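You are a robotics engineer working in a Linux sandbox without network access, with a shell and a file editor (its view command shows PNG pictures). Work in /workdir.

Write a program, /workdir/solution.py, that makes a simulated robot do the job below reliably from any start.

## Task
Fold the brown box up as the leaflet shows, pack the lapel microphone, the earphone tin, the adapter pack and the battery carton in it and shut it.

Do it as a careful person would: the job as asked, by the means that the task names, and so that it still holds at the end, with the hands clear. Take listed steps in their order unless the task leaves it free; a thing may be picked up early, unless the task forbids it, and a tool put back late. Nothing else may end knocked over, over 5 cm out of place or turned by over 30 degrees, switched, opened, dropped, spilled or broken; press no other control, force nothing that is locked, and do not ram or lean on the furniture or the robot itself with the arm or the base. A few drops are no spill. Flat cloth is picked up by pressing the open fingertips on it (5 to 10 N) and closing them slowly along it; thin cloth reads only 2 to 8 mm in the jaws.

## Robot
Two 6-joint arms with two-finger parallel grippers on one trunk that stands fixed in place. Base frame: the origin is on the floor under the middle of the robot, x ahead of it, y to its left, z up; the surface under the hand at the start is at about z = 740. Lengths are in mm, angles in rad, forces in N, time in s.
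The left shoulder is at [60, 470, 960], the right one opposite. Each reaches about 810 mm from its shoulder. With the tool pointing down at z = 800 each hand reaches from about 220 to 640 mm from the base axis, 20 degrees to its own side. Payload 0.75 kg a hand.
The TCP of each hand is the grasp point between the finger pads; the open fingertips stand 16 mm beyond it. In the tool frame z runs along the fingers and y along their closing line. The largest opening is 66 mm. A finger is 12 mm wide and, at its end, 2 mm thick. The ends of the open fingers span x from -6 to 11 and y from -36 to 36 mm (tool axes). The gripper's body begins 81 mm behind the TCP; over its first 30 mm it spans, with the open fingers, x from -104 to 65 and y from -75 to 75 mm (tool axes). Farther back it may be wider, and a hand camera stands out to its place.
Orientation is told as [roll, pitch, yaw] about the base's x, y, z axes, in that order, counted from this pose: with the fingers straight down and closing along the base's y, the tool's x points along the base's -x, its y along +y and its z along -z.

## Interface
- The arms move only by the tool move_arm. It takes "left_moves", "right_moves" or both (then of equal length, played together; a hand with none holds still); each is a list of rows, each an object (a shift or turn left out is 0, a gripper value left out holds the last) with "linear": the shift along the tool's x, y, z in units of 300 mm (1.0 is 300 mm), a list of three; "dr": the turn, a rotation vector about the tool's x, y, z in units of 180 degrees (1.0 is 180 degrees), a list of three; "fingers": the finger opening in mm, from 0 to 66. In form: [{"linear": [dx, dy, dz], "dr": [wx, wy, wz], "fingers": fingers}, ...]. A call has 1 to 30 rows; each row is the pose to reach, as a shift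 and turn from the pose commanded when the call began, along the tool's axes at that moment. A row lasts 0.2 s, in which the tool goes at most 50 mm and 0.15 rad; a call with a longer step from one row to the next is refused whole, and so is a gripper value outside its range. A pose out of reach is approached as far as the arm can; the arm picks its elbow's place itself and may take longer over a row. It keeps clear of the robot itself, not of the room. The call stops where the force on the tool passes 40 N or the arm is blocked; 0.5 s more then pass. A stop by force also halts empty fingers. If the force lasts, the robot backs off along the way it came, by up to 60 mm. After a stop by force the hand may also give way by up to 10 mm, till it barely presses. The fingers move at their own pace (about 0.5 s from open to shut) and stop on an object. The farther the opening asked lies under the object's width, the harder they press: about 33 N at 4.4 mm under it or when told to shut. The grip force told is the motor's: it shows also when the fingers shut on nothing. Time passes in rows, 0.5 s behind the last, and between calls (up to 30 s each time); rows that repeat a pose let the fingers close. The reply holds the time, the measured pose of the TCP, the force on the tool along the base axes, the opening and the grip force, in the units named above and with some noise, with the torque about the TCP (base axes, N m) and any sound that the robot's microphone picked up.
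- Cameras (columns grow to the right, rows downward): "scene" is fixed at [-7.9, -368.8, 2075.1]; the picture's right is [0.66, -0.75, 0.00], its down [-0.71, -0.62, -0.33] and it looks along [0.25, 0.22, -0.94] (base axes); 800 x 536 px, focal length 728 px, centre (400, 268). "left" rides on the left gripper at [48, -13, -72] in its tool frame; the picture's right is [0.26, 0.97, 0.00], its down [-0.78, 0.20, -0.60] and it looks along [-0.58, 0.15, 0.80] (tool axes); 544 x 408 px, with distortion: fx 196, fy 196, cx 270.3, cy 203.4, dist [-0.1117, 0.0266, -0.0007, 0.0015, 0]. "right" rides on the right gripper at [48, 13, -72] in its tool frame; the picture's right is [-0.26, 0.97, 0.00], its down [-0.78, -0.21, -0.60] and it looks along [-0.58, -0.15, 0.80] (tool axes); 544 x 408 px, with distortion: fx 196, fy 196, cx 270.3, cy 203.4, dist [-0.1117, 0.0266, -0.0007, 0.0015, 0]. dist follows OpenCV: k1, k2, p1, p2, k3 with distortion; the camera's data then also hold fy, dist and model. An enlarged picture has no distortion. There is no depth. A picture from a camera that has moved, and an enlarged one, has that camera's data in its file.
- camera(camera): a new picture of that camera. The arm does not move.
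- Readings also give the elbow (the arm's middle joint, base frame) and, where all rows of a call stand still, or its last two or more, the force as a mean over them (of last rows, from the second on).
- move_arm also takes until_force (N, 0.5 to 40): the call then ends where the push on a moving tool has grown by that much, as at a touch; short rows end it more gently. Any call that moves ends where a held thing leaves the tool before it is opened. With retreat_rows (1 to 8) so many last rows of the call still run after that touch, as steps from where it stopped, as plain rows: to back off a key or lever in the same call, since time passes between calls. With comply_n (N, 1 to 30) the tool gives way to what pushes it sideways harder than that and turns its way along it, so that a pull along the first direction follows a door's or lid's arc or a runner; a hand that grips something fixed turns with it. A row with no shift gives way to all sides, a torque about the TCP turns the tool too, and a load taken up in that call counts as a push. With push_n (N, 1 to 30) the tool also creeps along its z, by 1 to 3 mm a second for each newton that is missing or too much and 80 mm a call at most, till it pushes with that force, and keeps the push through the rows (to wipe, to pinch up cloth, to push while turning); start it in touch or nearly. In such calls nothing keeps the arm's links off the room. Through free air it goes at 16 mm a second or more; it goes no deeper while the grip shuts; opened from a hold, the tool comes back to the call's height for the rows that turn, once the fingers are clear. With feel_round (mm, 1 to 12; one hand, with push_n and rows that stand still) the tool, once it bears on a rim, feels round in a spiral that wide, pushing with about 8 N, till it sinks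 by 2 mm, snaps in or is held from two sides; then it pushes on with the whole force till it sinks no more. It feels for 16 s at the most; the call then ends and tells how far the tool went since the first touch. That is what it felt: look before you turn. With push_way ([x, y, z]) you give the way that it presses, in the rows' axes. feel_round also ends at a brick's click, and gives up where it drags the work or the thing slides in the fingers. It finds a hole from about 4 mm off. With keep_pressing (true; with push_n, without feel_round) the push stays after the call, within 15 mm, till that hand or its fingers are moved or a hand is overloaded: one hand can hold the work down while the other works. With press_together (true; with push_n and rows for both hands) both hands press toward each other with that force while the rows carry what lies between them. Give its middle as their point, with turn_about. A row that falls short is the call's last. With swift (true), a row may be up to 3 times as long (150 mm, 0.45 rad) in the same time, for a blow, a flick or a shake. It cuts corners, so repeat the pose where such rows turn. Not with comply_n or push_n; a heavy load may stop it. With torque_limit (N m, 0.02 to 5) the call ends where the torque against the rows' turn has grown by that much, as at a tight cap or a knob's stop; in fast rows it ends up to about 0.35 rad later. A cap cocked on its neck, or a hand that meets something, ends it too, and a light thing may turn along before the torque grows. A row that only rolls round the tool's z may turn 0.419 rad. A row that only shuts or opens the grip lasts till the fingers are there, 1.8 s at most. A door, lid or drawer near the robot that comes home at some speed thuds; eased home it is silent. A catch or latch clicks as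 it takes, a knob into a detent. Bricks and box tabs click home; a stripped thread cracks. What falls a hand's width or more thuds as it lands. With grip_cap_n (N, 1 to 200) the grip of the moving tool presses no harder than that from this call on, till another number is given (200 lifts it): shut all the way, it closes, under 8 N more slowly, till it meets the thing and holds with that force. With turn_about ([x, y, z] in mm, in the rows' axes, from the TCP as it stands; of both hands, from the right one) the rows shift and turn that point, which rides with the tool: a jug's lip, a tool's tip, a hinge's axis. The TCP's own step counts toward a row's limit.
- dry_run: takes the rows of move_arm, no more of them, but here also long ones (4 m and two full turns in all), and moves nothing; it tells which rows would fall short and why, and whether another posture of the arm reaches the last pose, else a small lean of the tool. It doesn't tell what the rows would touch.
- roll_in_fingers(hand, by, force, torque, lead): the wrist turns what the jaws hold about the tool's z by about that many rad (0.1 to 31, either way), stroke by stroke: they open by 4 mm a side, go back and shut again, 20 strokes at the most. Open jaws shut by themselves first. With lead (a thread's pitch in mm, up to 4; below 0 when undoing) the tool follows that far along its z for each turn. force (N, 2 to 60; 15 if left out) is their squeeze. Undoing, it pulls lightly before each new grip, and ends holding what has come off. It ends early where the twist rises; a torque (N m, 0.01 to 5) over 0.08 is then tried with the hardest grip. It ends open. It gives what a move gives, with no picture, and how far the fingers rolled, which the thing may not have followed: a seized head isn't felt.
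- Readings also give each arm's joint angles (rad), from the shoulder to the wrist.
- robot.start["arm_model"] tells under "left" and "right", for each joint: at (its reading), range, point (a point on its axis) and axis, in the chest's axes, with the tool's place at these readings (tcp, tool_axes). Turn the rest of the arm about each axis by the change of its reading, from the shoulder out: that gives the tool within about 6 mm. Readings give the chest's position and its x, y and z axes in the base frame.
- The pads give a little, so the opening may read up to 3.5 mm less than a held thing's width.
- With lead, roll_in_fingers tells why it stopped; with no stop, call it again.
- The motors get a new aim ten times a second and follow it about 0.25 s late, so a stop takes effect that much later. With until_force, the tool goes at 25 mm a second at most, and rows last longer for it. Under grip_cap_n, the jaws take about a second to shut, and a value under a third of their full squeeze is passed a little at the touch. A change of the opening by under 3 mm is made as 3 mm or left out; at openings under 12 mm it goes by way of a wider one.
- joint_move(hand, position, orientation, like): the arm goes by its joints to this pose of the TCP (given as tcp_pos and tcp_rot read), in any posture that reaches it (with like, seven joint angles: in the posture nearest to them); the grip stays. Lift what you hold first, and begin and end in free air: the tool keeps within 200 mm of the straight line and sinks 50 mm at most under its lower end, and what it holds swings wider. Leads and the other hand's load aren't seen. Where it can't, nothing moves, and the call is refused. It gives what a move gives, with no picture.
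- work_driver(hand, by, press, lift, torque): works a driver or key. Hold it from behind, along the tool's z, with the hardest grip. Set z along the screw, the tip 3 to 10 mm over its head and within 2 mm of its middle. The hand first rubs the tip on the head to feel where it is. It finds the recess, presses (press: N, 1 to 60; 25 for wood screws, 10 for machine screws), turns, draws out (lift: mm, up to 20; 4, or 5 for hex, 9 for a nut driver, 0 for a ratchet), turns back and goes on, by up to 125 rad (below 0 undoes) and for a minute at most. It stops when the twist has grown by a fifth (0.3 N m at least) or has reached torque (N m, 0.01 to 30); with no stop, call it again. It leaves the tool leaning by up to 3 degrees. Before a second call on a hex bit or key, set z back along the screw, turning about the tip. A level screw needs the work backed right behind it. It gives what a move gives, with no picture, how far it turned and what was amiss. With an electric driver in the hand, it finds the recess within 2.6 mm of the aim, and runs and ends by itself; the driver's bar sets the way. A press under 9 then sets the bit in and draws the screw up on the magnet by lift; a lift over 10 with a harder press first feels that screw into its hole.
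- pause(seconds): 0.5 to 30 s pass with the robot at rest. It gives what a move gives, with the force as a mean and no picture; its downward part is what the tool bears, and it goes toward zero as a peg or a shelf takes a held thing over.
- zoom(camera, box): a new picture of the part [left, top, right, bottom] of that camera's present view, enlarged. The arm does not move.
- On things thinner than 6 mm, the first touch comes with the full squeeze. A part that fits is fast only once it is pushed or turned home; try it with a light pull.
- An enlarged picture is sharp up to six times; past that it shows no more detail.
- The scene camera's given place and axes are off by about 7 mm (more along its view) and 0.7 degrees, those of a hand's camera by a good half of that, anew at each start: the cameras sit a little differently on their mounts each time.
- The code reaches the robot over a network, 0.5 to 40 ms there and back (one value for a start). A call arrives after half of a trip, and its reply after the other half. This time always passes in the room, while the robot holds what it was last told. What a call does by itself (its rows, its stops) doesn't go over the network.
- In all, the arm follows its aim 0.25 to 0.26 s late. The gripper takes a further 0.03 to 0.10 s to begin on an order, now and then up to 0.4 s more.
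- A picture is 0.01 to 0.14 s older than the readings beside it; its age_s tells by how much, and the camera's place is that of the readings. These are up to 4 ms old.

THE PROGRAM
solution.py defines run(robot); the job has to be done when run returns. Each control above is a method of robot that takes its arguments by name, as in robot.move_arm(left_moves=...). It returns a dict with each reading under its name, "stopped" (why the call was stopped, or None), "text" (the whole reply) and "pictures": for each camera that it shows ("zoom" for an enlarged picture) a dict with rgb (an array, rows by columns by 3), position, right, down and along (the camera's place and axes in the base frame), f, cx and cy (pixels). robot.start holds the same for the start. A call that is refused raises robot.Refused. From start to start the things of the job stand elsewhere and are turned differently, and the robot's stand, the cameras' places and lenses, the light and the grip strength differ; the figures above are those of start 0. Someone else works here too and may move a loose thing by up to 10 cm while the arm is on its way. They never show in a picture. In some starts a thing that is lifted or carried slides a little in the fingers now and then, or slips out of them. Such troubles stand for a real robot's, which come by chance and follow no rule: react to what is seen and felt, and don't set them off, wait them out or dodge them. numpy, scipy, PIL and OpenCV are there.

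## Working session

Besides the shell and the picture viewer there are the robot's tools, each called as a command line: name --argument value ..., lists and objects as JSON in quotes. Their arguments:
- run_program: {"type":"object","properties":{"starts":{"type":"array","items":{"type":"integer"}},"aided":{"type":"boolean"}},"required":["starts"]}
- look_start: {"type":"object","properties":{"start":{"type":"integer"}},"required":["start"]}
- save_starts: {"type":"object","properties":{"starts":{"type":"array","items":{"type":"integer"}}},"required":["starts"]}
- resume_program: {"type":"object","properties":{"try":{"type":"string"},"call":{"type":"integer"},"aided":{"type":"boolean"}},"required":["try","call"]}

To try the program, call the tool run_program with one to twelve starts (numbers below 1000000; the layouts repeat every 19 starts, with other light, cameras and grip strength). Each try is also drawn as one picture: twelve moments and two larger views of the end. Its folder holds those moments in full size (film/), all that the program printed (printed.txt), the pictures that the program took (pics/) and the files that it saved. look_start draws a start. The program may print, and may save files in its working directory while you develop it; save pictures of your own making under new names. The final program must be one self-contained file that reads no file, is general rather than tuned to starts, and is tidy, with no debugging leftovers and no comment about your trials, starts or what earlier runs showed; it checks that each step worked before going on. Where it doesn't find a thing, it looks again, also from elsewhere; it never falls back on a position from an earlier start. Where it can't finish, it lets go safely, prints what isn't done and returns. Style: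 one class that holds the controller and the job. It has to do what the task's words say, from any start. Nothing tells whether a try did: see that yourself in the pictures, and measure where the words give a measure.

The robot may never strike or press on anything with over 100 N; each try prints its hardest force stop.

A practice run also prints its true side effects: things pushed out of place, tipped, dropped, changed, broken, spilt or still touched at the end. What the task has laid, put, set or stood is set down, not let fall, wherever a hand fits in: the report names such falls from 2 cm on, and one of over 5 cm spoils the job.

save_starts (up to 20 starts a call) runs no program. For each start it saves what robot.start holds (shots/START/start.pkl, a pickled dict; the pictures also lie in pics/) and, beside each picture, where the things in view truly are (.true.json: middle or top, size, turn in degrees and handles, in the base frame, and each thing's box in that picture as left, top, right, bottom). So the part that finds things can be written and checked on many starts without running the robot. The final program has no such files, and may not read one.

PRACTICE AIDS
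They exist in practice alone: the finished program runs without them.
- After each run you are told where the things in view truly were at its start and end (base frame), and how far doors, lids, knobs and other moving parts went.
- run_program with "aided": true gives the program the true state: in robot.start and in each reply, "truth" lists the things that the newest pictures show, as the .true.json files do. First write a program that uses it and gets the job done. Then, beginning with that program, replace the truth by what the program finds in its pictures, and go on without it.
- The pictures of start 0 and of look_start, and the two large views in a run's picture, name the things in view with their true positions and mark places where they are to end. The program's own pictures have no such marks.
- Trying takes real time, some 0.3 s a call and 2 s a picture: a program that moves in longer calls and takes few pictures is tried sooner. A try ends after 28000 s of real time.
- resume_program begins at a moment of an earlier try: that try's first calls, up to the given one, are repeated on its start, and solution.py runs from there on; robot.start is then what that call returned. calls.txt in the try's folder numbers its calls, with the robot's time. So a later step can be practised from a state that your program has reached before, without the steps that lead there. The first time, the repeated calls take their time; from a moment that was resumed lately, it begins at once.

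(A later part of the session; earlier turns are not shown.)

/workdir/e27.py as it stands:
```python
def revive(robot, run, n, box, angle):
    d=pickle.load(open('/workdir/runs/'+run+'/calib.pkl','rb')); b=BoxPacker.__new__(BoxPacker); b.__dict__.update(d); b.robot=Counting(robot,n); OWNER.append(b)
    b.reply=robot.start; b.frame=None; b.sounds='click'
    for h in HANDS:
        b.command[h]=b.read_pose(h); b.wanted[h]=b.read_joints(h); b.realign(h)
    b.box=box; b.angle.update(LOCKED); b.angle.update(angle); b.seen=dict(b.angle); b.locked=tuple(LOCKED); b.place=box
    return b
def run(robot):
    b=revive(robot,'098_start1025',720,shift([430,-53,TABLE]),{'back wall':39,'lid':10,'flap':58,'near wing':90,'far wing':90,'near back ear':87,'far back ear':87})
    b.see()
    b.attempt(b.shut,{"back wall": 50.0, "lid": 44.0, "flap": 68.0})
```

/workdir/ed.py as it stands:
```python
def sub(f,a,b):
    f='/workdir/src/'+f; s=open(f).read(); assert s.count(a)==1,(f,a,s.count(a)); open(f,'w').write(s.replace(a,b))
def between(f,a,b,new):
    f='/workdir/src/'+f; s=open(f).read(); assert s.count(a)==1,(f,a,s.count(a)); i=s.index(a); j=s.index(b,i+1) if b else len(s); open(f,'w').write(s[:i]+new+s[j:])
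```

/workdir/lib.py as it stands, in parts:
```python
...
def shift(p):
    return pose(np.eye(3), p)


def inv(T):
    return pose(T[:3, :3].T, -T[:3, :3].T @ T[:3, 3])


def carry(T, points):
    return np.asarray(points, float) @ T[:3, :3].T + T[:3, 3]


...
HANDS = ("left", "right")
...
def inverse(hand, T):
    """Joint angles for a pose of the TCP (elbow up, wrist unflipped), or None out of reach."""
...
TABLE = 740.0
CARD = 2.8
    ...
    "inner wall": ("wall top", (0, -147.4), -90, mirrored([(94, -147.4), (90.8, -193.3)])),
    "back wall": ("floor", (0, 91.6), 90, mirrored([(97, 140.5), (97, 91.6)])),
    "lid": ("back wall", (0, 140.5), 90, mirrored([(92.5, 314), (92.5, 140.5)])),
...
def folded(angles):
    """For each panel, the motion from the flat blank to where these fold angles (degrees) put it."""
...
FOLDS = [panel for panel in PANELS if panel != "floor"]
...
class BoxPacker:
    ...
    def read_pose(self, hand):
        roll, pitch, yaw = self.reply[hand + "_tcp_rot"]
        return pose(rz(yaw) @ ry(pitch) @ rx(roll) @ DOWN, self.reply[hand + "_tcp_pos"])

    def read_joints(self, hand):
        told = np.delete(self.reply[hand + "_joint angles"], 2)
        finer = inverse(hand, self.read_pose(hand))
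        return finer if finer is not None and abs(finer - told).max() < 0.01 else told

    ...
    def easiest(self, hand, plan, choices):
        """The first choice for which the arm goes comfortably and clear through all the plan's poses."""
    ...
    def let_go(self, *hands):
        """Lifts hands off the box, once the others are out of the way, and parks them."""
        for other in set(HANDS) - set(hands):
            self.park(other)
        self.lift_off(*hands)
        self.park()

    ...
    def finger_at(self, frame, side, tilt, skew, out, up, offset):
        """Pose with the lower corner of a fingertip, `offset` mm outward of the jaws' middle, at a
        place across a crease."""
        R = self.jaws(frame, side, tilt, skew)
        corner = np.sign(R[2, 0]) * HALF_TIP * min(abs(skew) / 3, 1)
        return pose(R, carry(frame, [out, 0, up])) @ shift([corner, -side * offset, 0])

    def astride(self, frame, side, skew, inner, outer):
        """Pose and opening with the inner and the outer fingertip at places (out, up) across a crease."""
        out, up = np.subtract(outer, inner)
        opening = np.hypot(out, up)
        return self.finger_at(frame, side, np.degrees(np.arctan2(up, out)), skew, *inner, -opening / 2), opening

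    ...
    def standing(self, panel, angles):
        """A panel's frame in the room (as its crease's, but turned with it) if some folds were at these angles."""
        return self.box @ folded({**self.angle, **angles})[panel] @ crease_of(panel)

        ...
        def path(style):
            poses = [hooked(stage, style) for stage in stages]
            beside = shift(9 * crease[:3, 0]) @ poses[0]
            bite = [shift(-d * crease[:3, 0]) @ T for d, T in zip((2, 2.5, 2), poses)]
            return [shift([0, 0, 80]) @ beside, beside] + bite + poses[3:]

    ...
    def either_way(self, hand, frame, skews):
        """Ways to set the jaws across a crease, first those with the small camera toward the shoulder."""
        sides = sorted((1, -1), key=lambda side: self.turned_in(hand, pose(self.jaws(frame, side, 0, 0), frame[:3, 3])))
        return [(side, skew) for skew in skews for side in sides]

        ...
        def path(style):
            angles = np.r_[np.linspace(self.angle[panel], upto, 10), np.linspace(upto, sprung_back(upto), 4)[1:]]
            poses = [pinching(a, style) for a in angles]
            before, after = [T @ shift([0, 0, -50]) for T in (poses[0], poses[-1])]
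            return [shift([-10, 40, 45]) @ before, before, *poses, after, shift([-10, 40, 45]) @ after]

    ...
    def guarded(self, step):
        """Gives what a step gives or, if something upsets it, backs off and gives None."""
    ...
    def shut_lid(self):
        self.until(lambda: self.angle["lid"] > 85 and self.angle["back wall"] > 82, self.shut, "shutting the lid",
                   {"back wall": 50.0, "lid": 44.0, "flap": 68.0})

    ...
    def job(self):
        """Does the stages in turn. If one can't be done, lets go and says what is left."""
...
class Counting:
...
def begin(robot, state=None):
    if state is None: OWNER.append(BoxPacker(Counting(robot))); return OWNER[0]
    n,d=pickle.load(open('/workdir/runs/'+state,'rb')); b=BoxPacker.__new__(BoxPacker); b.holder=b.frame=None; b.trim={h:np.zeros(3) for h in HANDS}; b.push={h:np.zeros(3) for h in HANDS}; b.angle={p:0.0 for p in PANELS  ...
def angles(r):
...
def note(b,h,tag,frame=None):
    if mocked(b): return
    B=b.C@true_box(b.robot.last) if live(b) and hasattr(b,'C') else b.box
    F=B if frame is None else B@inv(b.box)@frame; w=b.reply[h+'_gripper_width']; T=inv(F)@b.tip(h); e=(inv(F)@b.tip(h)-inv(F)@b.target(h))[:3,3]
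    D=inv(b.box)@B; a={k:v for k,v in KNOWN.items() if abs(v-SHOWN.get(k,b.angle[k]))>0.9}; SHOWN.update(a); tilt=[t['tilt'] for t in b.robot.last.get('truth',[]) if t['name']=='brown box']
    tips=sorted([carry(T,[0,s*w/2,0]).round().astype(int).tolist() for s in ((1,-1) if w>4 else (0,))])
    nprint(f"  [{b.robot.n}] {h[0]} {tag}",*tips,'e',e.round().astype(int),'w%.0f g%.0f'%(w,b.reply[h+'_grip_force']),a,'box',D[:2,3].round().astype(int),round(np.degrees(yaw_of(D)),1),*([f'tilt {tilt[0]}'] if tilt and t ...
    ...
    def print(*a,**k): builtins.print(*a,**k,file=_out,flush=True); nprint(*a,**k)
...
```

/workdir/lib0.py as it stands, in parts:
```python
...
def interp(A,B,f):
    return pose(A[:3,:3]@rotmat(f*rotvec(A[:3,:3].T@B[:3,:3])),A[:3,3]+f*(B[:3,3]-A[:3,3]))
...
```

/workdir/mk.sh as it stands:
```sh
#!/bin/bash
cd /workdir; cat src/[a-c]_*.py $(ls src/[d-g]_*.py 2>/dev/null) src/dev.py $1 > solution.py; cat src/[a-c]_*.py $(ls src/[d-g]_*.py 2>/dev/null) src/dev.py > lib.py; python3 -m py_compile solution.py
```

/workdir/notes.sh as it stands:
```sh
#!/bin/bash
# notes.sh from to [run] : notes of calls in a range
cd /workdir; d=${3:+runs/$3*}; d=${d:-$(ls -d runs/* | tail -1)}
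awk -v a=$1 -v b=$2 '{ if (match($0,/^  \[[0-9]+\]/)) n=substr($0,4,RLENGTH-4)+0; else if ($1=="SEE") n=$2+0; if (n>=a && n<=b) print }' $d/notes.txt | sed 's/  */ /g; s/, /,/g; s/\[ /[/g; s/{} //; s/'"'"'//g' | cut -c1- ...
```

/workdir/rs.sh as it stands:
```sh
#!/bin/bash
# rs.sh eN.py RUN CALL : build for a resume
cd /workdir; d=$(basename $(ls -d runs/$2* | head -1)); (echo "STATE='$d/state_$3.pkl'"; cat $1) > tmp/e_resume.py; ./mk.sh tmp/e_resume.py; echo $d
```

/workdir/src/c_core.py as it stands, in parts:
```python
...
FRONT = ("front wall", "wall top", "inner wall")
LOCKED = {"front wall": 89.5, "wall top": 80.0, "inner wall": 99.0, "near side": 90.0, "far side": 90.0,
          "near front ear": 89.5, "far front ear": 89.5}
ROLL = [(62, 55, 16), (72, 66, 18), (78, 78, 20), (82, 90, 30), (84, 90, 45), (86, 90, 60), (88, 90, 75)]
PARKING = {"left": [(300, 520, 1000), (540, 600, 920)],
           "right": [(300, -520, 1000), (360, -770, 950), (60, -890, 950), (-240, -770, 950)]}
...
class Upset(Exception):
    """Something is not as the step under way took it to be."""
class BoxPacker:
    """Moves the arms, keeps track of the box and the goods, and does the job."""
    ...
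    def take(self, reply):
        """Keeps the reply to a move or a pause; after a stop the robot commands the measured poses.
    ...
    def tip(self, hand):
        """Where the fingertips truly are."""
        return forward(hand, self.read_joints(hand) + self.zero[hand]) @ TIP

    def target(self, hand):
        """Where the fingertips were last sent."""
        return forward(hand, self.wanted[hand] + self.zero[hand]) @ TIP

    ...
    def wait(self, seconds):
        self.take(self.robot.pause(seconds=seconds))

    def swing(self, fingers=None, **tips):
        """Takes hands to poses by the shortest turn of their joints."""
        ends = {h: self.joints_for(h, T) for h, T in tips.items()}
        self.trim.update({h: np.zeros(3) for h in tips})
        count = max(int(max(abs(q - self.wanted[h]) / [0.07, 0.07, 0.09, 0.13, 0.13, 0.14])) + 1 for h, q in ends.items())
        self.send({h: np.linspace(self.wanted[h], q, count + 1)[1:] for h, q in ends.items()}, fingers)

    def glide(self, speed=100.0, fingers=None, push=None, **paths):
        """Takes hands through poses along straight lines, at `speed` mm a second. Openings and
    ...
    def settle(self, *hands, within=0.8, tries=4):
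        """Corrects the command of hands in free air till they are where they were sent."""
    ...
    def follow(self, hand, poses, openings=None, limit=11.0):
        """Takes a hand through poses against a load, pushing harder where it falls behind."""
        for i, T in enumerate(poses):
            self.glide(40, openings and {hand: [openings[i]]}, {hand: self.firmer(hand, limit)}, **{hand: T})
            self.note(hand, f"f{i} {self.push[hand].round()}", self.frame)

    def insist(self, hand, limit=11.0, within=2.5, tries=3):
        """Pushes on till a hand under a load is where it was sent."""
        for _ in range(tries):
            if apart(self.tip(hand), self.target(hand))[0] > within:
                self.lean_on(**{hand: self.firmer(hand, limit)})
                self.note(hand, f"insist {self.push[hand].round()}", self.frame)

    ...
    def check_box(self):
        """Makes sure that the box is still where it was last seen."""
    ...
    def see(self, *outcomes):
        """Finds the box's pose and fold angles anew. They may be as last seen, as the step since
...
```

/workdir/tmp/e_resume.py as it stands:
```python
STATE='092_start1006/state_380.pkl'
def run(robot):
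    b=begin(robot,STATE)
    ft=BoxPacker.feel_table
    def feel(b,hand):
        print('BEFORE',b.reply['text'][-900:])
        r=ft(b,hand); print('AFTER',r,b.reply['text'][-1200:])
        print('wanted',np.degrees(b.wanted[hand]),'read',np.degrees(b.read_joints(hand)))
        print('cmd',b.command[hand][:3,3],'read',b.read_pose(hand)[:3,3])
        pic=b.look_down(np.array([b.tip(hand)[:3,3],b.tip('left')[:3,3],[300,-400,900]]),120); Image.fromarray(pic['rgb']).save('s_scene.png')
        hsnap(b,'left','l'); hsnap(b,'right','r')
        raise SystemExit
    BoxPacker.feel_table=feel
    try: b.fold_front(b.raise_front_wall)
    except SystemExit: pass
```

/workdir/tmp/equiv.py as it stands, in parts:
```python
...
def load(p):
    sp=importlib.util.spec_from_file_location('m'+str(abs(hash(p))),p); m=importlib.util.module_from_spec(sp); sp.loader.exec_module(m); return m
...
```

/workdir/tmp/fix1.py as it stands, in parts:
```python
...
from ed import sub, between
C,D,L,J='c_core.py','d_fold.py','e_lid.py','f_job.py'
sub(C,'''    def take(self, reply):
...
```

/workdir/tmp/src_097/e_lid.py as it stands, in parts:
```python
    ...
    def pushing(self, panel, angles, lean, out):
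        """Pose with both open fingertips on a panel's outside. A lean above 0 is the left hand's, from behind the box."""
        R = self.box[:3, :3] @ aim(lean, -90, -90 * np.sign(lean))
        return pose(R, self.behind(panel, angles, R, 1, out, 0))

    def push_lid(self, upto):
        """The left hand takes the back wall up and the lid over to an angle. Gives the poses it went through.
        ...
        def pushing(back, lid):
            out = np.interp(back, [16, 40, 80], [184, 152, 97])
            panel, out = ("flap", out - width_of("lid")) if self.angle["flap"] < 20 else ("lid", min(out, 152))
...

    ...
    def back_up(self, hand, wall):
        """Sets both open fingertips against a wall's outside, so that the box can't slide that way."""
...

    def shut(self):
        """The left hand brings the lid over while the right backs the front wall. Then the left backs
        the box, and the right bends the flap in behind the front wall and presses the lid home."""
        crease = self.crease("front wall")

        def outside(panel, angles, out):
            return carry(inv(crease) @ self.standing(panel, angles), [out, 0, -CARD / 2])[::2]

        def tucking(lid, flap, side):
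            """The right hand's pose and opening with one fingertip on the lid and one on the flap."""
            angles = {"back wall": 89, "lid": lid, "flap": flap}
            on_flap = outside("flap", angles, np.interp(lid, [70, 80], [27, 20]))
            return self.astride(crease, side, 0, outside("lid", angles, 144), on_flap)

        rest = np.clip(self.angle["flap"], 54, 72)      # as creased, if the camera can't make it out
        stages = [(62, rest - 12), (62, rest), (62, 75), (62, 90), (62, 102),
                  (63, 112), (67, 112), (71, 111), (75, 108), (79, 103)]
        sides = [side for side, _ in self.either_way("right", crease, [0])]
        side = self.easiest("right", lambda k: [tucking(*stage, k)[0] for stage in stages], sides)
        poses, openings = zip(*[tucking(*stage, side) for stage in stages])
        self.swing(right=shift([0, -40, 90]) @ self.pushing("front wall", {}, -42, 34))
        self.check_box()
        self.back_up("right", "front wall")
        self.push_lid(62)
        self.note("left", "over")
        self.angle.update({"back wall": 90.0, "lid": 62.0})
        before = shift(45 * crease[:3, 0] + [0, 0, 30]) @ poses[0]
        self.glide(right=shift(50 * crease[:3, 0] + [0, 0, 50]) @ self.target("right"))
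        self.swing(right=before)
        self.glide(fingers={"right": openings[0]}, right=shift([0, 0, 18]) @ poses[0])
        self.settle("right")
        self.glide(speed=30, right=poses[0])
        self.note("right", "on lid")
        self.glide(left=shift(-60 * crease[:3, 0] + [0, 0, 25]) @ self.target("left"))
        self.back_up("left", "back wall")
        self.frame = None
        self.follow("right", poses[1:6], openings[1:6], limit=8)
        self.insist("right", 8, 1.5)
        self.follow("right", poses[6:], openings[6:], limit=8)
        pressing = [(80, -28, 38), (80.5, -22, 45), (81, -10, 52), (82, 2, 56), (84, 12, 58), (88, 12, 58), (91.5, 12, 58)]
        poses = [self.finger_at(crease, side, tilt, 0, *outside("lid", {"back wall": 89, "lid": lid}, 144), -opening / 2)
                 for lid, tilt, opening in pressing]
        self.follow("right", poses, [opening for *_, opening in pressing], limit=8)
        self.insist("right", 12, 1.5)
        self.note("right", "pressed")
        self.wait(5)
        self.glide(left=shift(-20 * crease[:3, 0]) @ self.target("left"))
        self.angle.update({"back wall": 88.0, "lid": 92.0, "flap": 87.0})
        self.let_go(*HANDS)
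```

```bash
cd /workdir && cat > tmp/shutstat.py <<'E'
import glob,re,sys,numpy as np
sys.path.insert(0,'/workdir')
from lib import *
def edge(A):
    a=dict.fromkeys(FOLDS,0.0); a.update(A); return carry(folded(a)['flap'],[0,355.5,0])[1:]
rows=[]
for f in sorted(glob.glob('runs/*/notes.txt')):
    if not any(f.startswith('runs/'+p) for p in sys.argv[1:]): continue
    t=open(f).read()
    if 'STEP shut' not in t: continue
    t=t[t.index('STEP shut'):].split('SEE')[0]; A={'back wall':90,'lid':62,'flap':58}; E=[]; Z=[]; sl=0
    for l in t.split('\n'):
        sl+='slip' in l
        m=re.search(r"\] [rl] (.*?) \[.* e \[(.*?)\] w.*(\{.*\}) box \[(.*?)\]",l)
        if not m: continue
        A.update({k:v for k,v in eval(m.group(3)).items() if k in A}); E.append(edge(A)); sh=m.group(4)
        if m.group(1).startswith('f'): Z.append(int(m.group(2).split()[2]))
    E=np.array(E); i=np.argmax(E[:,1]<53)
    if not i: continue
    y=np.interp(53,E[[i,i-1],1],E[[i,i-1],0]); rows.append((y,max(Z[-7:]),sl))
    if len(sys.argv)>2 and sys.argv[-1]=='v': print(f[5:-10],round(y,1),Z[-7:],sl,sh)
R=np.array(rows); print(len(R),'edge y at touchdown',np.percentile(R[:,0],[0,5,25,50,75,100]).round(1),'max ez',np.percentile(R[:,1],[50,90,100]),'slips',(R[:,2]>0).sum())
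E
python3 tmp/shutstat.py 08 09
```

```text
26 edge y at touchdown [-85.  -84.2 -80.9 -79.4 -78.5 -75.4] max ez [1. 2. 2.] slips 0
```

```bash
cd /workdir && python3 - <<'E'
from ed import *
between('e_lid.py','    def shut(self):',None,'''    def shut(self):
        """The left hand brings the lid over while the right backs the front wall, unless the lid is over
        already. Then the flap is tucked in."""
        away, lid = self.crease("front wall")[:3, 0], self.angle["back wall"] + self.angle["lid"] - 89
        self.swing(right=shift([0, -40, 90]) @ self.pushing("front wall", {}, -42, 34))
        self.check_box()
        if lid < 66:
            self.back_up("right", "front wall")
            self.push_lid(62)
            self.note("left", "over")
            self.angle.update({"back wall": 90.0, "lid": 62.0})
            self.glide(right=shift(50 * away + [0, 0, 50]) @ self.target("right"))
        else:
            self.swing(left=shift([0, 0, 90]) @ self.pushing("back wall", {}, 42, 34))
        self.tuck(62 if lid < 66 else min(lid, 78))
        self.angle.update({"back wall": 88.0, "lid": 92.0, "flap": 87.0})
        self.let_go(*HANDS)

    def tuck(self, start):
        """From an angle of the lid on, the left hand backs the box while the right bends the flap in
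        behind the front wall and presses the lid home. A flap that rests on the wall only slides off
        it while nothing presses on the lid."""
        crease = self.crease("front wall")

        def outside(panel, angles, out):
            return carry(inv(crease) @ self.standing(panel, {"back wall": 89, **angles}), [out, 0, -CARD / 2])[::2]

        def tucking(lid, flap, side):
            """The right hand's pose and opening with one fingertip on the lid and one on the flap."""
            on_lid = outside("lid", {"lid": lid - 3 * (lid == start > 62)}, 144)
            on_flap = outside("flap", {"lid": lid, "flap": flap}, np.interp(lid, [70, 80], [27, 20]))
            return self.astride(crease, side, 0, on_lid, on_flap)

        rest = np.clip(self.angle["flap"], 54, 72)      # as creased, if the camera can't make it out
        stages = [(start, flap) for flap in (rest - 12, rest, 75, 90, 102, 112)]
        stages += [stage for stage in TUCK if stage[0] > start]
        sides = [side for side, _ in self.either_way("right", crease, [0])]
        side = self.easiest("right", lambda k: [tucking(*stage, k)[0] for stage in stages], sides)
        poses, openings = zip(*[tucking(*stage, side) for stage in stages])
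        self.swing(right=shift(45 * crease[:3, 0] + [0, 0, 30]) @ poses[0])
        self.glide(fingers={"right": openings[0]}, right=shift([0, 0, 18]) @ poses[0])
        self.settle("right")
        self.glide(speed=30, right=poses[0])
        self.note("right", "on lid")
        self.glide(left=shift(-60 * crease[:3, 0] + [0, 0, 25]) @ self.target("left"))
        self.back_up("left", "back wall")
        self.frame = None
        self.follow("right", poses[1:6], openings[1:6], limit=8)
        self.insist("right", 8, 1.5)
        self.follow("right", poses[6:], openings[6:], limit=8)
        self.note("left", "backing")
        for lid, tilt, opening in PRESS:
            T = self.finger_at(crease, side, tilt, 0, *outside("lid", {"lid": lid}, 144), -opening / 2)
            self.follow("right", [T], [opening], limit=8)
            if self.tip("right")[2, 3] > T[2, 3] + 7:
                raise Upset("the lid won't go down")
        self.insist("right", 12, 1.5)
        self.note("right", "pressed")
        self.wait(5)
        self.glide(left=shift(-20 * crease[:3, 0]) @ self.target("left"))
''')
sub('c_core.py','''ROLL = [(62, 55, 16), (72, 66, 18), (78, 78, 20), (82, 90, 30), (84, 90, 45), (86, 90, 60), (88, 90, 75)]
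''','''ROLL = [(62, 55, 16), (72, 66, 18), (78, 78, 20), (82, 90, 30), (84, 90, 45), (86, 90, 60), (88, 90, 75)]      # FRONT's angles
TUCK = [(67, 118), (71, 119), (75, 117), (79, 108)]      # the lid's and the flap's angle
PRESS = [(80, -28, 38), (80.5, -22, 45), (81, -10, 52), (82, 2, 56),      # the lid's angle, the jaws' tilt and opening
         (84, 12, 58), (88, 12, 58), (91.5, 12, 58)]
''')
E
sed -i 's/^    b=revive.*/    b=revive(robot,RUN,CALL,shift([430,-53,TABLE]),{"near wing":90,"far wing":90,"near back ear":87,"far back ear":87,**GUESS})/' e27.py
(echo "RUN,CALL,GUESS='098_start1025',772,{'back wall':88,'lid':92,'flap':87}"; cat e27.py) > tmp/t.py; sed -i 's/^    b.see()/    b.see({"back wall": 50.0, "lid": 44.0, "flap": 68.0})/' tmp/t.py; ./mk.sh tmp/t.py
```

```text
(no output)
```

resume_program --try "098_start1025" --call 772 --aided true

```text
start 1025: the program ran to its end; ended at 1428 s after 43 calls; force stops 1, the hardest at 52 N; side effects: none; picture: runs/109_start1025/film.png
truly, at the start (base frame, mm): brown box middle [449.0, 56.0, 741.0], turned -4.0 degrees; lapel microphone middle [535.0, -300.0, 754.0], turned -100.0 degrees; brown box inside top [449.0, 58.0, 743.0], turned -4.0 degrees; earphone tin middle [456.0, -282.0, 754.0], turned -103.0 degrees; adapter pack middle [383.0, -265.0, 754.0], turned -106.0 degrees; battery carton middle [318.0, -250.0, 753.0], turned -99.0 degrees; brown box left side middle [328.0, 64.0, 741.0], turned to 0.0 degrees (shut 90.0, open 0.0); brown box left front ear middle [321.0, -53.0, 741.0], turned to -0.0 degrees (shut 90.0, open 0.0); brown box front wall middle [442.0, -60.0, 741.0], turned to -0.0 degrees (shut 90.0, open 0.0); brown box wall top middle [440.0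, -88.0, 741.0], turned to -0.0 degrees (shut 90.0, open 0.0); brown box left back ear middle [336.0, 179.0, 741.0], turned to 0.0 degrees (shut 90.0, open 0.0); brown box inner wall middle [438.0, -115.0, 741.0], turned to 0.0 degrees (shut 90.0, open 0.0); brown box back wall middle [457.0, 172.0, 741.0], turned to -0.0 degrees (shut 90.0, open 0.0); goods tray middle [430.0, -276.0, 745.0], turned -103.0 degrees; brown box right side middle [570.0, 49.0, 741.0], turned to 0.0 degrees (shut 90.0, open 0.0); brown box right front ear middle [563.0, -69.0, 741.0], turned to -0.0 degrees (shut 90.0, open 0.0)
truly, at the end (base frame, mm): brown box middle [424.0, -50.0, 741.0], turned 0.0 degrees; brown box inside top [424.0, -48.0, 743.0], turned 0.0 degrees; goods tray middle [430.0, -276.0, 745.0], turned -103.0 degrees
truly, parts that move: brown box left side turns from 90 (shut) to 0 (open) degrees: 0 at the start, 0 to 89.8 on the way, 89.8 at the end; brown box left front ear turns from 90 (shut) to 0 (open) degrees: -0 at the start, -0 to 89.6 on the way, 89.6 at the end; brown box front wall turns from 90 (shut) to 0 (open) degrees: -0 at the start, -0 to 89.5 on the way, 89.4 at the end; brown box wall top turns from 90 (shut) to 0 (open) degrees: -0 at the start, -0 to 95.1 on the way, 94.9 at the end; brown box left back ear turns from 90 (shut) to 0 (open) degrees: 0 at the start, 0 to 0 on the way, 0 at the end; brown box inner wall turns from 90 (shut) to 0 (open) degrees: 0 at the start, 0 to 98.5 on the way, 84.2 at the end; brown box back wall turns from 90 (shut) to 0 (open) degrees: -0 at the start, -0 to 87.5 on the way, 87.5 at the end; brown box right side turns from 90 (shut) to 0 (open) degrees: 0 at the start, 0 to 89.8 on the way, 89.8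 at the end
```

```bash
cd /workdir && ./notes.sh 720 900 | cut -c1-150
```

```text
SEE 775 flat [428. -41.] -0.2 {front wall: 89.5,wall top: 80.0,inner wall: 99.0,back wall: 87.4,lid: 79.4,flap: 74.0,near side: 90.0,near front ear: 8
STEP shut 775
 easiest right -1 25.5
 [783] r on lid [1,-93,77] [1,-46,93] e [0 0 1] w50 g0 {flap: 88.4,wall top: 95.0,inner wall: 84.1,lid: 80.9,near wing: 88.3,far wing: 89.0,back wall:
 [790] l stop [-31,98,37] [35,99,36] e [3 1 1] w66 g0 box [0 0] -0.6
 [791] r f0 [0. 0. 0.] [2,-88,75] [2,-45,93] e [1 0 2] w47 g0 box [0 0] -0.5
 [792] r f1 [-0. 0. -1.] [0,-87,72] [0,-45,91] e [-1 0 0] w47 g0 box [0 0] -0.5
 [793] r f2 [0. 0. -1.] [0,-83,69] [0,-45,92] e [0 0 0] w44 g0 box [0 0] -0.5
 [794] r f3 [1. 1. -1.] [3,-82,70] [4,-49,93] e [3 -4 1] w40 g0 box [0 0] -0.3
 [795] r f4 [1. 3. -3.] [4,-81,68] [5,-52,91] e [5 -5 0] w38 g1 {flap: 90.6} box [1 2] -0.3
 [796] r insist [0. 5. -3.] [4,-81,67] [5,-52,91] e [5 -5 -1] w38 g1 box [1 2] -0.3
 [797] r insist [-1. 6. -2.] [4,-80,67] [4,-51,91] e [1 -3 -1] w38 g1 {flap: 94.2} box [-3 3] -0.5
 [798] r insist [-1. 7. -2.] [3,-80,67] [4,-50,90] e [0 -2 -1] w38 g2 {flap: 95.8} box [-4 3] -0.3
 [799] r f0 [-1. 8. -2.] [4,-76,69] [4,-47,85] e [-1 5 4] w33 g1 {flap: 105.2} box [-5 4] -0.5
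 [799] l backing [-21,98,36] [44,99,36] e [8 5 1] w66 g0 box [-5 4] -0.5
 [800] r f0 [-0. 6. -3.] [4,-81,63] [4,-47,82] e [-2 5 2] w39 g1 {flap: 93.1,lid: 82.1} box [-5 4] -0.6
 [801] r f0 [-0. 4. -4.] [0,-84,61] [0,-42,78] e [-7 8 0] w45 g1 {flap: 91.1} box [-7 1] -0.6
 [802] r f0 [1. 2. -4.] [1,-94,68] [1,-42,77] e [-5 5 0] w52 g1 {lid: 83.2} box [-6 -1] -0.3
 [803] r f0 [2. 0. -4.] [6,-103,76] [6,-47,74] e [0 1 0] w57 g1 {lid: 84.3} box [-6 -1] -0.3
 [804] r f0 [2. -0. -3.] [7,-106,81] [7,-50,69] e [1 -1 0] w57 g0 {lid: 86.3} box [-6 -2] -0.3
 [805] r f0 [1. -0. -3.] [7,-107,72] [7,-52,59] e [1 -1 0] w56 g0 {flap: 89.0,lid: 89.8,back wall: 87.2} box [-6 -2] -0.3
 [806] r f0 [1. 0. -3.] [7,-107,62] [7,-53,50] e [1 -2 0] w56 g0 {flap: 86.4,lid: 93.3} box [-6 -2] -0.3
 [807] r insist [1. 1. -3.] [7,-108,61] [7,-53,49] e [1 -2 -2] w56 g0 box [-6 -2] -0.3
 [808] r insist [1. 1. -2.] [7,-107,61] [7,-53,48] e [1 -2 -2] w56 g0 box [-6 -2] -0.3
 [809] r insist [0. 1. -1.] [6,-52,48] [7,-107,60] e [0 -2 -3] w56 g0 {flap: 85.4,lid: 94.3} box [-6 -2] -0.3
 [809] r pressed [6,-52,48] [7,-107,60] e [0 -2 -3] w56 g0 box [-6 -2] -0.3
SEE 815 shut [423. -44.] 0.1 {front wall: 89.5,wall top: 80.0,inner wall: 99.0,back wall: 87.3,lid: 97.3,flap: 87.0,near side: 90.0,near front ear: 89
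```

```bash
cd /workdir && python3 tmp/shutstat.py 08 09 v | sort -k2 -n | head -5; for r in $(python3 tmp/shutstat.py 08 09 v | sort -k2 -n | head -4 | cut -d' ' -f1); do grep "STEP shut" runs/$r/out.txt | head -1; done; cat e25.py | head
```

```text
090_start170 -85.0 [-2, -1, 0, 2, -1, 0, 0] 0 -1  0
089_start324 -84.7 [-1, -1, 1, 1, -1, 0, 0] 0 -4 -1
081_start170 -82.8 [0, -1, 1, 1, -1, 0, -1] 0 -4 -3
090_start277 -81.6 [0, 1, 1, -1, 0, -2, -1] 0 5 0
081_start159 -81.5 [0, 0, 1, 0, 0, 0, -1] 0 -2 -1
STEP shut 765
STEP shut 740
STEP shut 798
STEP shut 705
def run(robot):
    b=begin(robot,STATE)
    g=BoxPacker.glide
    def glide(b,speed=100.0,**k):
        if speed==80 and len(k.get('left',[]))>5:
            P=k['left']
            for A,B in zip(P,P[1:]):
                for f in (0.5,1):
                    g(b,80,left=blend(A,B,f)); b.robot.camera(camera='scene'); b.note('left','p')
        else: g(b,speed,**k)
```

```bash
cd /workdir && ./notes.sh 790 803 090_start170 | cut -c1-130; cat > e29.py <<'E'
def run(robot):
    b=begin(robot,STATE)
    b.shut_lid()
E
./rs.sh e29.py 090_start170 765
```

```text
 [790] r f0 [3. 3. -2.] [-3,-83,125] [-2,-33,124] e [-1 -1 3] w50 g0 {lid: 60.1} box [1 -1] 0.2
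 [791] r f1 [5. 4. -4.] [-1,-80,118] [0,-33,124] e [1 -1 2] w47 g0 {flap: 65.6,lid: 63.8,back wall: 87.9} box [1 0] 0.2
 [792] r f2 [4. 4. -5.] [0,-76,112] [0,-35,123] e [2 -3 1] w42 g0 {flap: 76.0,lid: 65.3} box [1 0] -0.1
 [793] r f3 [4. 5. -5.] [0,-71,112] [1,-36,124] e [2 -3 3] w38 g1 {flap: 83.3,lid: 66.9,back wall: 85.3} box [1 0] -0.1
 [794] r f4 [4. 5. -5.] [1,-69,106] [1,-38,120] e [2 -4 1] w34 g1 {flap: 91.6,lid: 69.5,back wall: 84.3} box [1 0] -0.1
 [795] r insist [3. 5. -5.] [1,-69,106] [1,-38,120] e [2 -4 1] w34 g0 box [1 0] -0.1
 [796] r insist [3. 6. -5.] [1,-69,106] [1,-38,120] e [2 -4 1] w34 g1 box [1 0] -0.1
 [797] r insist [3. 6. -5.] [1,-68,106] [1,-38,120] e [2 -4 1] w34 g1 box [1 0] -0.1
 [798] r f0 [3. 6. -5.] [1,-69,98] [1,-39,115] e [2 -1 4] w34 g1 {flap: 98.2,lid: 71.3} box [1 0] 0.2
 [799] r f1 [2. 5. -5.] [0,-75,82] [1,-46,100] e [1 -3 -1] w34 g1 {flap: 95.4,lid: 75.9,back wall: 85.5} box [0 1] -0.1
 [800] r f2 [2. 6. -5.] [0,-78,76] [1,-48,93] e [1 -2 1] w34 g1 {flap: 92.1,lid: 78.3} box [0 1] 0.2
 [801] r f3 [3. 6. -5.] [1,-80,70] [1,-50,87] e [1 0 5] w34 g2 {flap: 88.9,lid: 80.4} box [0 1] 0.2
 [802] r f0 [3. 5. -6.] [-1,-81,59] [-1,-49,77] e [-2 1 -2] w38 g0 {flap: 91.1,lid: 83.6,back wall: 86.5,wall top: 82.7,inner wall
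 [803] r f1 [3. 4. -4.] [-2,-87,60] [-2,-46,77] e [-3 4 -1] w45 g0 box [-1 1] -0.1
090_start170
```

resume_program --try "090_start170" --call 765 --aided true

```text
start 170: the program ran to its end; ended at 1583 s after 54 calls; force stops 0; side effects: none; picture: runs/110_start170/film.png
truly, at the start (base frame, mm): brown box middle [449.0, 56.0, 741.0], turned -4.0 degrees; lapel microphone middle [535.0, -300.0, 754.0], turned -100.0 degrees; brown box inside top [449.0, 58.0, 743.0], turned -4.0 degrees; earphone tin middle [456.0, -282.0, 754.0], turned -103.0 degrees; adapter pack middle [383.0, -265.0, 754.0], turned -106.0 degrees; battery carton middle [318.0, -250.0, 753.0], turned -99.0 degrees; goods tray middle [430.0, -276.0, 745.0], turned -103.0 degrees; brown box left side middle [328.0, 64.0, 741.0], turned to 0.0 degrees (shut 90.0, open 0.0); brown box left front ear middle [321.0, -53.0, 741.0], turned to -0.0 degrees (shut 90.0, open 0.0); brown box inner wall middle [438.0, -115.0, 741.0], turned to 0.0 degrees (shut 90.0, open 0.0); brown box wall top middle [440.0, -88.0, 741.0], turned to -0.0 degrees (shut 90.0, open 0.0); brown box left back ear middle [336.0, 179.0, 741.0], turned to 0.0 degrees (shut 90.0, open 0.0); brown box front wall middle [442.0, -60.0, 741.0], turned to -0.0 degrees (shut 90.0, open 0.0); brown box back wall middle [457.0, 172.0, 741.0], turned to -0.0 degrees (shut 90.0, open 0.0); brown box right front ear middle [563.0, -69.0, 741.0], turned to -0.0 degrees (shut 90.0, open 0.0); brown box left lid wing middle [353.0, 293.0, 741.0], turned to 0.0 degrees (shut 90.0, open 0.0)
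truly, at the end (base frame, mm): brown box middle [433.0, -53.0, 741.0], turned 1.0 degrees; brown box inside top [433.0, -51.0, 743.0], turned 1.0 degrees; earphone tin middle [466.0, -4.0, 753.0], turned -102.0 degrees; adapter pack middle [395.0, -81.0, 753.0], turned -89.0 degrees; battery carton middle [396.0, -11.0, 752.0], turned -89.0 degrees
truly, parts that move: brown box left side turns from 90 (shut) to 0 (open) degrees: 0 at the start, 0 to 158.6 on the way, 89.1 at the end; brown box left front ear turns from 90 (shut) to 0 (open) degrees: -0 at the start, -71 to 145.1 on the way, 89.6 at the end; brown box inner wall turns from 90 (shut) to 0 (open) degrees: 0 at the start, 0 to 109.6 on the way, 97.9 at the end; brown box wall top turns from 90 (shut) to 0 (open) degrees: -0 at the start, -0.6 to 97.6 on the way, 81.2 at the end; brown box left back ear turns from 90 (shut) to 0 (open) degrees: 0 at the start, -70.9 to 145.8 on the way, 89.4 at the end; brown box front wall turns from 90 (shut) to 0 (open) degrees: -0 at the start, -0.3 to 90.7 on the way, 89.5 at the end; brown box back wall turns from 90 (shut) to 0 (open) degrees: -0 at the start, -0 to 90.5 on the way, 87.5 at the end; brown box right front ear turns from 90 (shut) to 0 (open) degrees: -0 at the start, -54.9 to 143.9 on the way, 89.6 at the end
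```

```bash
cd /workdir && ./notes.sh 790 810 | cut -c1-130; python3 tmp/shutstat.py 11 v
```

```text
 [790] l stop [-33,100,34] [33,100,35] e [1 2 -1] w66 g0 box [1 -1] -0.1
 [791] r f0 [-1. -1. 2.] [0,-81,125] [0,-31,125] e [0 1 3] w50 g0 {lid: 60.1} box [1 -1] -0.4
 [792] r f1 [-1. -1. 0.] [0,-80,116] [0,-33,122] e [1 -2 1] w47 g0 {flap: 64.2,lid: 64.7,back wall: 87.7} box [1 -1] -0.1
 [793] r f2 [-1. 0. -1.] [0,-77,112] [0,-36,122] e [1 -4 1] w42 g0 {flap: 73.5,lid: 66.0} box [1 0] -0.1
 [794] r f3 [0. 3. -2.] [0,-71,109] [0,-35,121] e [1 -3 0] w38 g1 {flap: 85.5,lid: 68.7,back wall: 84.4} box [1 0] -0.1
 [795] r f4 [1. 4. -3.] [0,-66,107] [0,-35,121] e [2 -3 0] w34 g1 {flap: 95.9,near back ear: 89.1} box [1 0] -0.1
 [796] r insist [1. 5. -3.] [0,-66,107] [0,-35,121] e [2 -2 0] w34 g0 box [1 0] -0.1
 [797] r insist [1. 6. -3.] [0,-65,108] [1,-34,123] e [2 -1 1] w34 g1 {flap: 97.8} box [1 0] -0.1
 [798] r insist [0. 6. -4.] [0,-64,109] [0,-33,123] e [2 -1 1] w34 g1 {flap: 98.9} box [1 0] -0.1
 [799] r f0 [-0. 6. -4.] [1,-66,94] [1,-40,110] e [0 0 0] w31 g1 {flap: 106.6,lid: 72.4} box [0 1] -0.1
 [800] r f1 [-1. 6. -4.] [1,-70,81] [1,-44,99] e [0 0 -2] w31 g1 {lid: 76.0,back wall: 85.5} box [-1 2] 0.2
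 [801] r f2 [-1. 5. -2.] [1,-73,73] [1,-47,91] e [0 0 -1] w31 g3 {flap: 103.8,lid: 78.9} box [-2 2] -0.1
 [802] r f3 [-1. 5. -1.] [1,-77,66] [1,-50,82] e [-1 2 0] w31 g3 {flap: 98.7,lid: 82.0,back wall: 86.4} box [-2 3] -0.1
 [802] l backing [-26,100,33] [40,100,34] e [5 5 -2] w66 g0 box [-2 3] -0.1
 [803] r f0 [-2. 4. -1.] [0,-80,62] [0,-47,80] e [-2 5 1] w38 g0 {flap: 91.2} box [-2 3] 0.2
 [804] r f0 [-2. 2. -1.] [-4,-84,61] [-4,-42,79] e [-6 8 1] w46 g0 box [-2 1] -0.1
 [805] r f0 [-0. -0. -1.] [-2,-97,67] [-1,-45,77] e [-3 2 0] w52 g1 {lid: 83.5} box [-2 -1] 0.2
 [806] r f0 [1. -0. -1.] [0,-102,75] [0,-46,74] e [-1 2 -1] w56 g1 {lid: 84.5} box [-1 -1] 0.6
 [807] r f0 [-0. -2. -0.] [2,-107,81] [2,-50,70] e [1 -1 0] w59 g0 {lid: 86.2} box [-1 -1] 0.2
 [808] r f0 [-0. -1. -0.] [2,-109,72] [2,-51,61] e [2 -2 1] w59 g0 {flap: 89.3,lid: 89.6} box [-1 -1] 0.2
 [809] r f0 [-0. -1. -1.] [2,-109,62] [2,-52,50] e [1 -2 0] w59 g0 {flap: 86.3,lid: 93.4,back wall: 87.5} box [-1 -1] 0.2
 [810] r insist [-0. -0. -1.] [2,-110,60] [2,-52,49] e [1 -2 -2] w59 g0 box [-1 -1] 0.2
110_start170 -75.3 [1, 1, 0, -1, 0, 1, 0] 0 -1 -1
1 edge y at touchdown [-75.3 -75.3 -75.3 -75.3 -75.3 -75.3] max ez [1. 1. 1.] slips 0
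```

```bash
cd /workdir && cat > e30.py <<'E'
def run(robot):
    d=pickle.load(open('/workdir/runs/098_start1024/calib.pkl','rb')); b=BoxPacker.__new__(BoxPacker); b.__dict__.update(d); b.robot=Counting(robot,395); OWNER.append(b)
    b.frame=None; b.sounds='click'; b.box=b.place=shift([430,-55,TABLE]); b.angle.update(LOCKED); b.angle.update({'near back ear':87,'far back ear':87}); b.seen=dict(b.angle); b.locked=tuple(LOCKED)
    b.guarded(lambda: b.take(robot.start))
    for h in HANDS: print(h,'off by',(b.tip(h)-b.target(h))[:3,3])
    b.see()
    BoxPacker.survey=BoxPacker.fold_tray=lambda s:None
    b.job()
E
./mk.sh e30.py
```

```text
(no output)
```

resume_program --try "098_start1024" --call 395 --aided true

```text
start 1024: the program ran to its end; ended at 1478 s after 426 calls; force stops 0; side effects: none; picture: runs/111_start1024/film.png
truly, at the start (base frame, mm): brown box middle [439.0, 42.0, 741.0], turned -3.0 degrees; lapel microphone middle [587.0, -248.0, 754.0], turned -81.0 degrees; brown box inside top [439.0, 44.0, 743.0], turned -3.0 degrees; earphone tin middle [507.0, -257.0, 754.0], turned -84.0 degrees; adapter pack middle [432.0, -266.0, 754.0], turned -87.0 degrees; battery carton middle [366.0, -273.0, 753.0], turned -80.0 degrees; goods tray middle [480.0, -260.0, 745.0], turned -84.0 degrees; brown box left side middle [318.0, 48.0, 741.0], turned to 0.0 degrees (shut 90.0, open 0.0); brown box left back ear middle [324.0, 164.0, 741.0], turned to 0.0 degrees (shut 90.0, open 0.0); brown box inner wall middle [430.0, -129.0, 741.0], turned to 0.0 degrees (shut 90.0, open 0.0); brown box back wall middle [445.0, 158.0, 741.0], turned to -0.0 degrees (shut 90.0, open 0.0); brown box left front ear middle [312.0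, -69.0, 741.0], turned to -0.0 degrees (shut 90.0, open 0.0); brown box front wall middle [433.0, -74.0, 741.0], turned to -0.0 degrees (shut 90.0, open 0.0); brown box wall top middle [431.0, -102.0, 741.0], turned to -0.0 degrees (shut 90.0, open 0.0); brown box right front ear middle [553.0, -81.0, 741.0], turned to -0.0 degrees (shut 90.0, open 0.0); brown box right side middle [560.0, 36.0, 741.0], turned to 0.0 degrees (shut 90.0, open 0.0)
truly, at the end (base frame, mm): brown box middle [433.0, -47.0, 741.0], turned 1.0 degrees; brown box inside top [433.0, -46.0, 743.0], turned 1.0 degrees; goods tray middle [473.0, -261.0, 745.0], turned -84.0 degrees
truly, parts that move: brown box left side turns from 90 (shut) to 0 (open) degrees: 0 at the start, 0 to 89.9 on the way, 89.8 at the end; brown box left back ear turns from 90 (shut) to 0 (open) degrees: 0 at the start, 0 to 90.1 on the way, 89.4 at the end; brown box inner wall turns from 90 (shut) to 0 (open) degrees: 0 at the start, 0 to 97.8 on the way, 97.3 at the end; brown box back wall turns from 90 (shut) to 0 (open) degrees: -0 at the start, -0 to 90.5 on the way, 87.5 at the end; brown box left front ear turns from 90 (shut) to 0 (open) degrees: -0 at the start, -0 to -0 on the way, -0 at the end; brown box front wall turns from 90 (shut) to 0 (open) degrees: -0 at the start, -0 to 89.5 on the way, 89.5 at the end; brown box wall top turns from 90 (shut) to 0 (open) degrees: -0 at the start, -0 to 81.8 on the way, 81.8 at the end; brown box right front ear turns from 90 (shut) to 0 (open) degrees: -0 at the start, -0 to -0 on the way, -0 at the end
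```

```bash
cd /workdir && ./outs.sh 1 | cut -c1-150; python3 tmp/shutstat.py 11 v
```

```text
== runs/111_start1024
    [] STOP 395 ["right hand out of reach, approached as far as the
    Backing off: out of reach
   -> 429 -50 1.0 {front wall: 90, wall top: 80, inner wall: 99, near side: 90, near front ear: 90, near back ear: 86, far side: 90, far front ear: 90
      check 412 5 0.0 gain 4979
      check 414 5 0.0 gain 3569
  tip_tray 406 -> 429 -54 -0.2 {back wall: 16} 
      check 437 5 0.2 gain 4112
  raise_back_wall 431 -> 432 -50 0.1 {back wall: 40} 
      check 455 6 0.4 gain 4389
  fold_wing_far 449 -> 434 -44 0.8 {far wing: 70} 
      check 477 6 0.4 gain 4715
  fold_wing_far 471 -> 437 -40 1.2 {far wing: 88} 
      check 499 7 0.4 gain 5481
  fold_wing_near 493 -> 441 -34 1.8 {near wing: 68} 
  tow 515 -> 428 -53 0.4  
      check 536 5 0.4 gain 4534
  fold_wing_near 530 -> 432 -48 1.1 {near wing: 80} 
  fold_wing_near 552 -> 435 -43 1.1  
      check 580 7 0.0 gain 6683
  fold_wing_near 574 -> 439 -38 1.4  
      check 602 6 0.4 gain 5731
  fold_wing_near 596 -> 442 -34 1.8  
  tow 618 -> 429 -53 0.2  
  fold_wing_near 634 -> 432 -47 1.0 {near wing: 89} 
  fold_flap 656 -> 435 -44 0.6 {flap: 58} 
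  fetch_lapel_microphone 679 -> 435 -44 0.6  
  fetch_earphone_tin 700 -> 435 -44 0.6  
  fetch_adapter_pack 720 -> 435 -44 0.6  
  fetch_battery_carton 743 -> 435 -44 0.6  
  shut 768 -> 430 -46 0.2 {back wall: 88, lid: 97, flap: 87} 
    The box is folded, packed and shut.
  steps 18 slides 0
110_start170 -75.3 [1, 1, 0, -1, 0, 1, 0] 0 -1 -1
111_start1024 -68.9 [0, 1, -1, 0, 0, 1, -1] 0 -4 -2
2 edge y at touchdown [-75.3 -75.  -73.7 -72.1 -70.5 -68.9] max ez [1. 1. 1.] slips 0
```

```bash
cd /workdir && grep -h "off by" runs/111*/out.txt; ./notes.sh 405 470 111 | cut -c1-150; echo; ./notes.sh 437 499 099_start1024 | cut -c1-150; python3 - <<'E'
import pickle,glob
from lib import *
for run,n in (('111_start1024',431),('111_start1024',449),('099_start1024',461),('099_start1024',478)):
    n,d=pickle.load(open(f'runs/{run}/state_{n}.pkl','rb')); b=BoxPacker.__new__(BoxPacker); b.__dict__.update(d)
    for h in HANDS: print(run,n,h,(b.read_pose(h)-b.command[h])[:3,3],np.degrees(b.read_joints(h)-inverse(h,b.command[h])))
E
```

```text
left off by [-0.16  1.54 -4.14]
right off by [-4.86  1.02 -7.67]
SEE 406 flat [429. -50.] 1.0 {front wall: 89.5,wall top: 80.0,inner wall: 99.0,near side: 90.0,near front ear: 89.5,near back ear: 86.3,far side: 90.0
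STEP tip_tray 406
 easiest left (40,np.int64(-82)) 16.2
 check 412 5 0.0 gain 4979
 easiest right (6,90,90) 20.2
 check 414 5 0.0 gain 3569
 [420] r pinched [-96,6,26] e [3 -3 -1] w2 g16 {wall top: 81.3,inner wall: 97.7} box [3 -4] -0.3
 [421] r up [-96,28,79] e [3 -7 -7] w2 g16 {back wall: 45.6} box [3 23] -0.3 tilt 46
 [423] r back [-96,16,52] e [3 2 3] w2 g16 {back wall: 17.6} box [2 0] -0.3 tilt 18
 [427] r open [-111,6,28] [-81,6,28] e [1 -1 1] w30 g0 box [1 -4] -1.3
SEE 431 tip_tray [429. -54.] -0.2 {front wall: 89.5,wall top: 80.0,inner wall: 99.0,back wall: 15.9,near side: 90.0,near front ear: 89.5,near back ear
STEP raise_back_wall 431
 easiest right (32,np.int64(85)) 13.6
 check 437 5 0.2 gain 4112
 [441] l up [-35,76,134] [31,77,134] e [1 6 -12] w66 g0 {near back ear: 90.0,back wall: 90.5,lid: 11.7,flap: 1.0} box [4 4] 0.2
 [442] l held [-34,76,134] [32,76,134] e [2 6 -12] w66 g0 box [4 4] 0.2
SEE 449 raise_back_wall [432. -50.] 0.1 {front wall: 89.5,wall top: 80.0,inner wall: 99.0,back wall: 39.7,lid: -0.7,near side: 90.0,near front ear: 89
STEP fold_wing_far 449
 easiest right (32,np.int64(85)) 14.2
 check 455 6 0.4 gain 4389
 easiest left (-1,78) 11.2
 [459] l round [25,52,-17] [26,51,24] e [-1 1 1] w42 g0 {near back ear: 86.5,back wall: 37.6,lid: -0.8} box [4 4] -0.0
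 [460] l pinched 1.8 [25,52,3] e [-1 1 0] w2 g30 {back wall: 41.0} box [4 4] -0.0
 [462] l turned [-11,52,24] e [4 2 -6] w2 g32 {back wall: 43.4,lid: -4.5,flap: -0.2,far wing: 117.6} box [3 5] 0.6
 [465] l open [0,51,36] [22,51,28] e [2 2 -1] w24 g0 {back wall: 38.5,lid: -2.1,flap: -1.1,far wing: 68.8} box [3 6] 0.6

SEE 437 tow [429. -52.] 0.9 {front wall: 89.5,wall top: 80.0,inner wall: 99.0,near side: 90.0,near front ear: 89.5,near back ear: 85.3,far side: 90.0,
STEP tip_tray 437
 easiest left (40,np.int64(-82)) 16.3
 easiest right (6,90,90) 20.4
 [450] r pinched [-96,6,28] e [1 0 1] w2 g14 box [1 -1] -0.1
 [451] r up [-98,27,79] e [1 -7 -6] w2 g15 {back wall: 43.9,far back ear: 89.6} box [2 24] -0.1 tilt 44
 [453] r back [-96,13,53] e [2 1 4] w2 g15 {back wall: 16.3,far back ear: 86.2} box [1 2] -0.1 tilt 16
 [457] r open [-112,5,30] [-81,5,30] e [1 -1 3] w30 g0 {lid: -1.0} box [1 -2] -0.4
SEE 461 tip_tray [430. -53.] 0.4 {front wall: 89.5,wall top: 80.0,inner wall: 99.0,back wall: 14.2,near side: 90.0,near front ear: 89.5,near back ear:
STEP raise_back_wall 461
 easiest right (32,np.int64(85)) 14.1
 [471] l up [-32,79,143] [34,79,144] e [1 4 -2] w66 g0 {flap: 1.1,lid: 9.9,near back ear: 89.8,back wall: 90.3} box [0 -1] 0.2
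 [472] l held [-31,78,143] [35,78,144] e [3 3 -2] w66 g0 box [0 -1] 0.2
SEE 478 raise_back_wall [430. -53.] 0.8 {front wall: 89.5,wall top: 80.0,inner wall: 99.0,back wall: 39.4,near side: 90.0,near front ear: 89.5,near ba
STEP fold_wing_far 478
 easiest right (32,np.int64(85)) 14.5
 easiest left (-1,78) 12.7
 [488] l round [29,54,-21] [29,54,21] e [0 0 0] w41 g0 {lid: -0.3,near back ear: 85.7,back wall: 38.8} box [0 0] -0.2
 [489] l pinched 1.8 [29,54,0] e [0 0 0] w2 g31 {back wall: 39.7} box [0 0] -0.2
 [491] l turned [-13,54,24] e [1 1 -3] w2 g31 {lid: -3.7,far wing: 118.2} box [0 1] 0.3
 [494] l open [1,55,32] [24,55,24] e [1 2 -1] w24 g0 {far wing: 69.3} box [0 1] 0.3
111_start1024 431 left [ 2.66 -0.51 -4.43] [ 0.16  1.12 -0.09  0.09 -0.3  -0.11]
111_start1024 431 right [ 2.02  1.12 -3.96] [ 0.28  0.99 -0.07  0.08 -0.15 -0.12]
111_start1024 449 left [ 0.36 -1.01 -4.33] [ 0.22  0.73  0.22  0.03 -0.12 -0.27]
111_start1024 449 right [-0.18  0.62 -3.96] [-0.03  0.32  0.5   0.21 -0.45 -0.11]
099_start1024 461 left [ 0.97 -1.09 -2.91] [-0.69  0.13  0.44  1.23 -0.74 -1.15]
099_start1024 461 right [ 2.12 -0.19 -3.04] [-1.05  0.71 -0.    1.41 -0.41 -1.45]
099_start1024 478 left [-0.23  0.01 -4.51] [-0.84  0.22  0.67  1.04 -0.73 -1.1 ]
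099_start1024 478 right [ 2.72 -0.89 -3.84] [-1.18  0.76  0.11  1.42 -0.75 -1.19]
```

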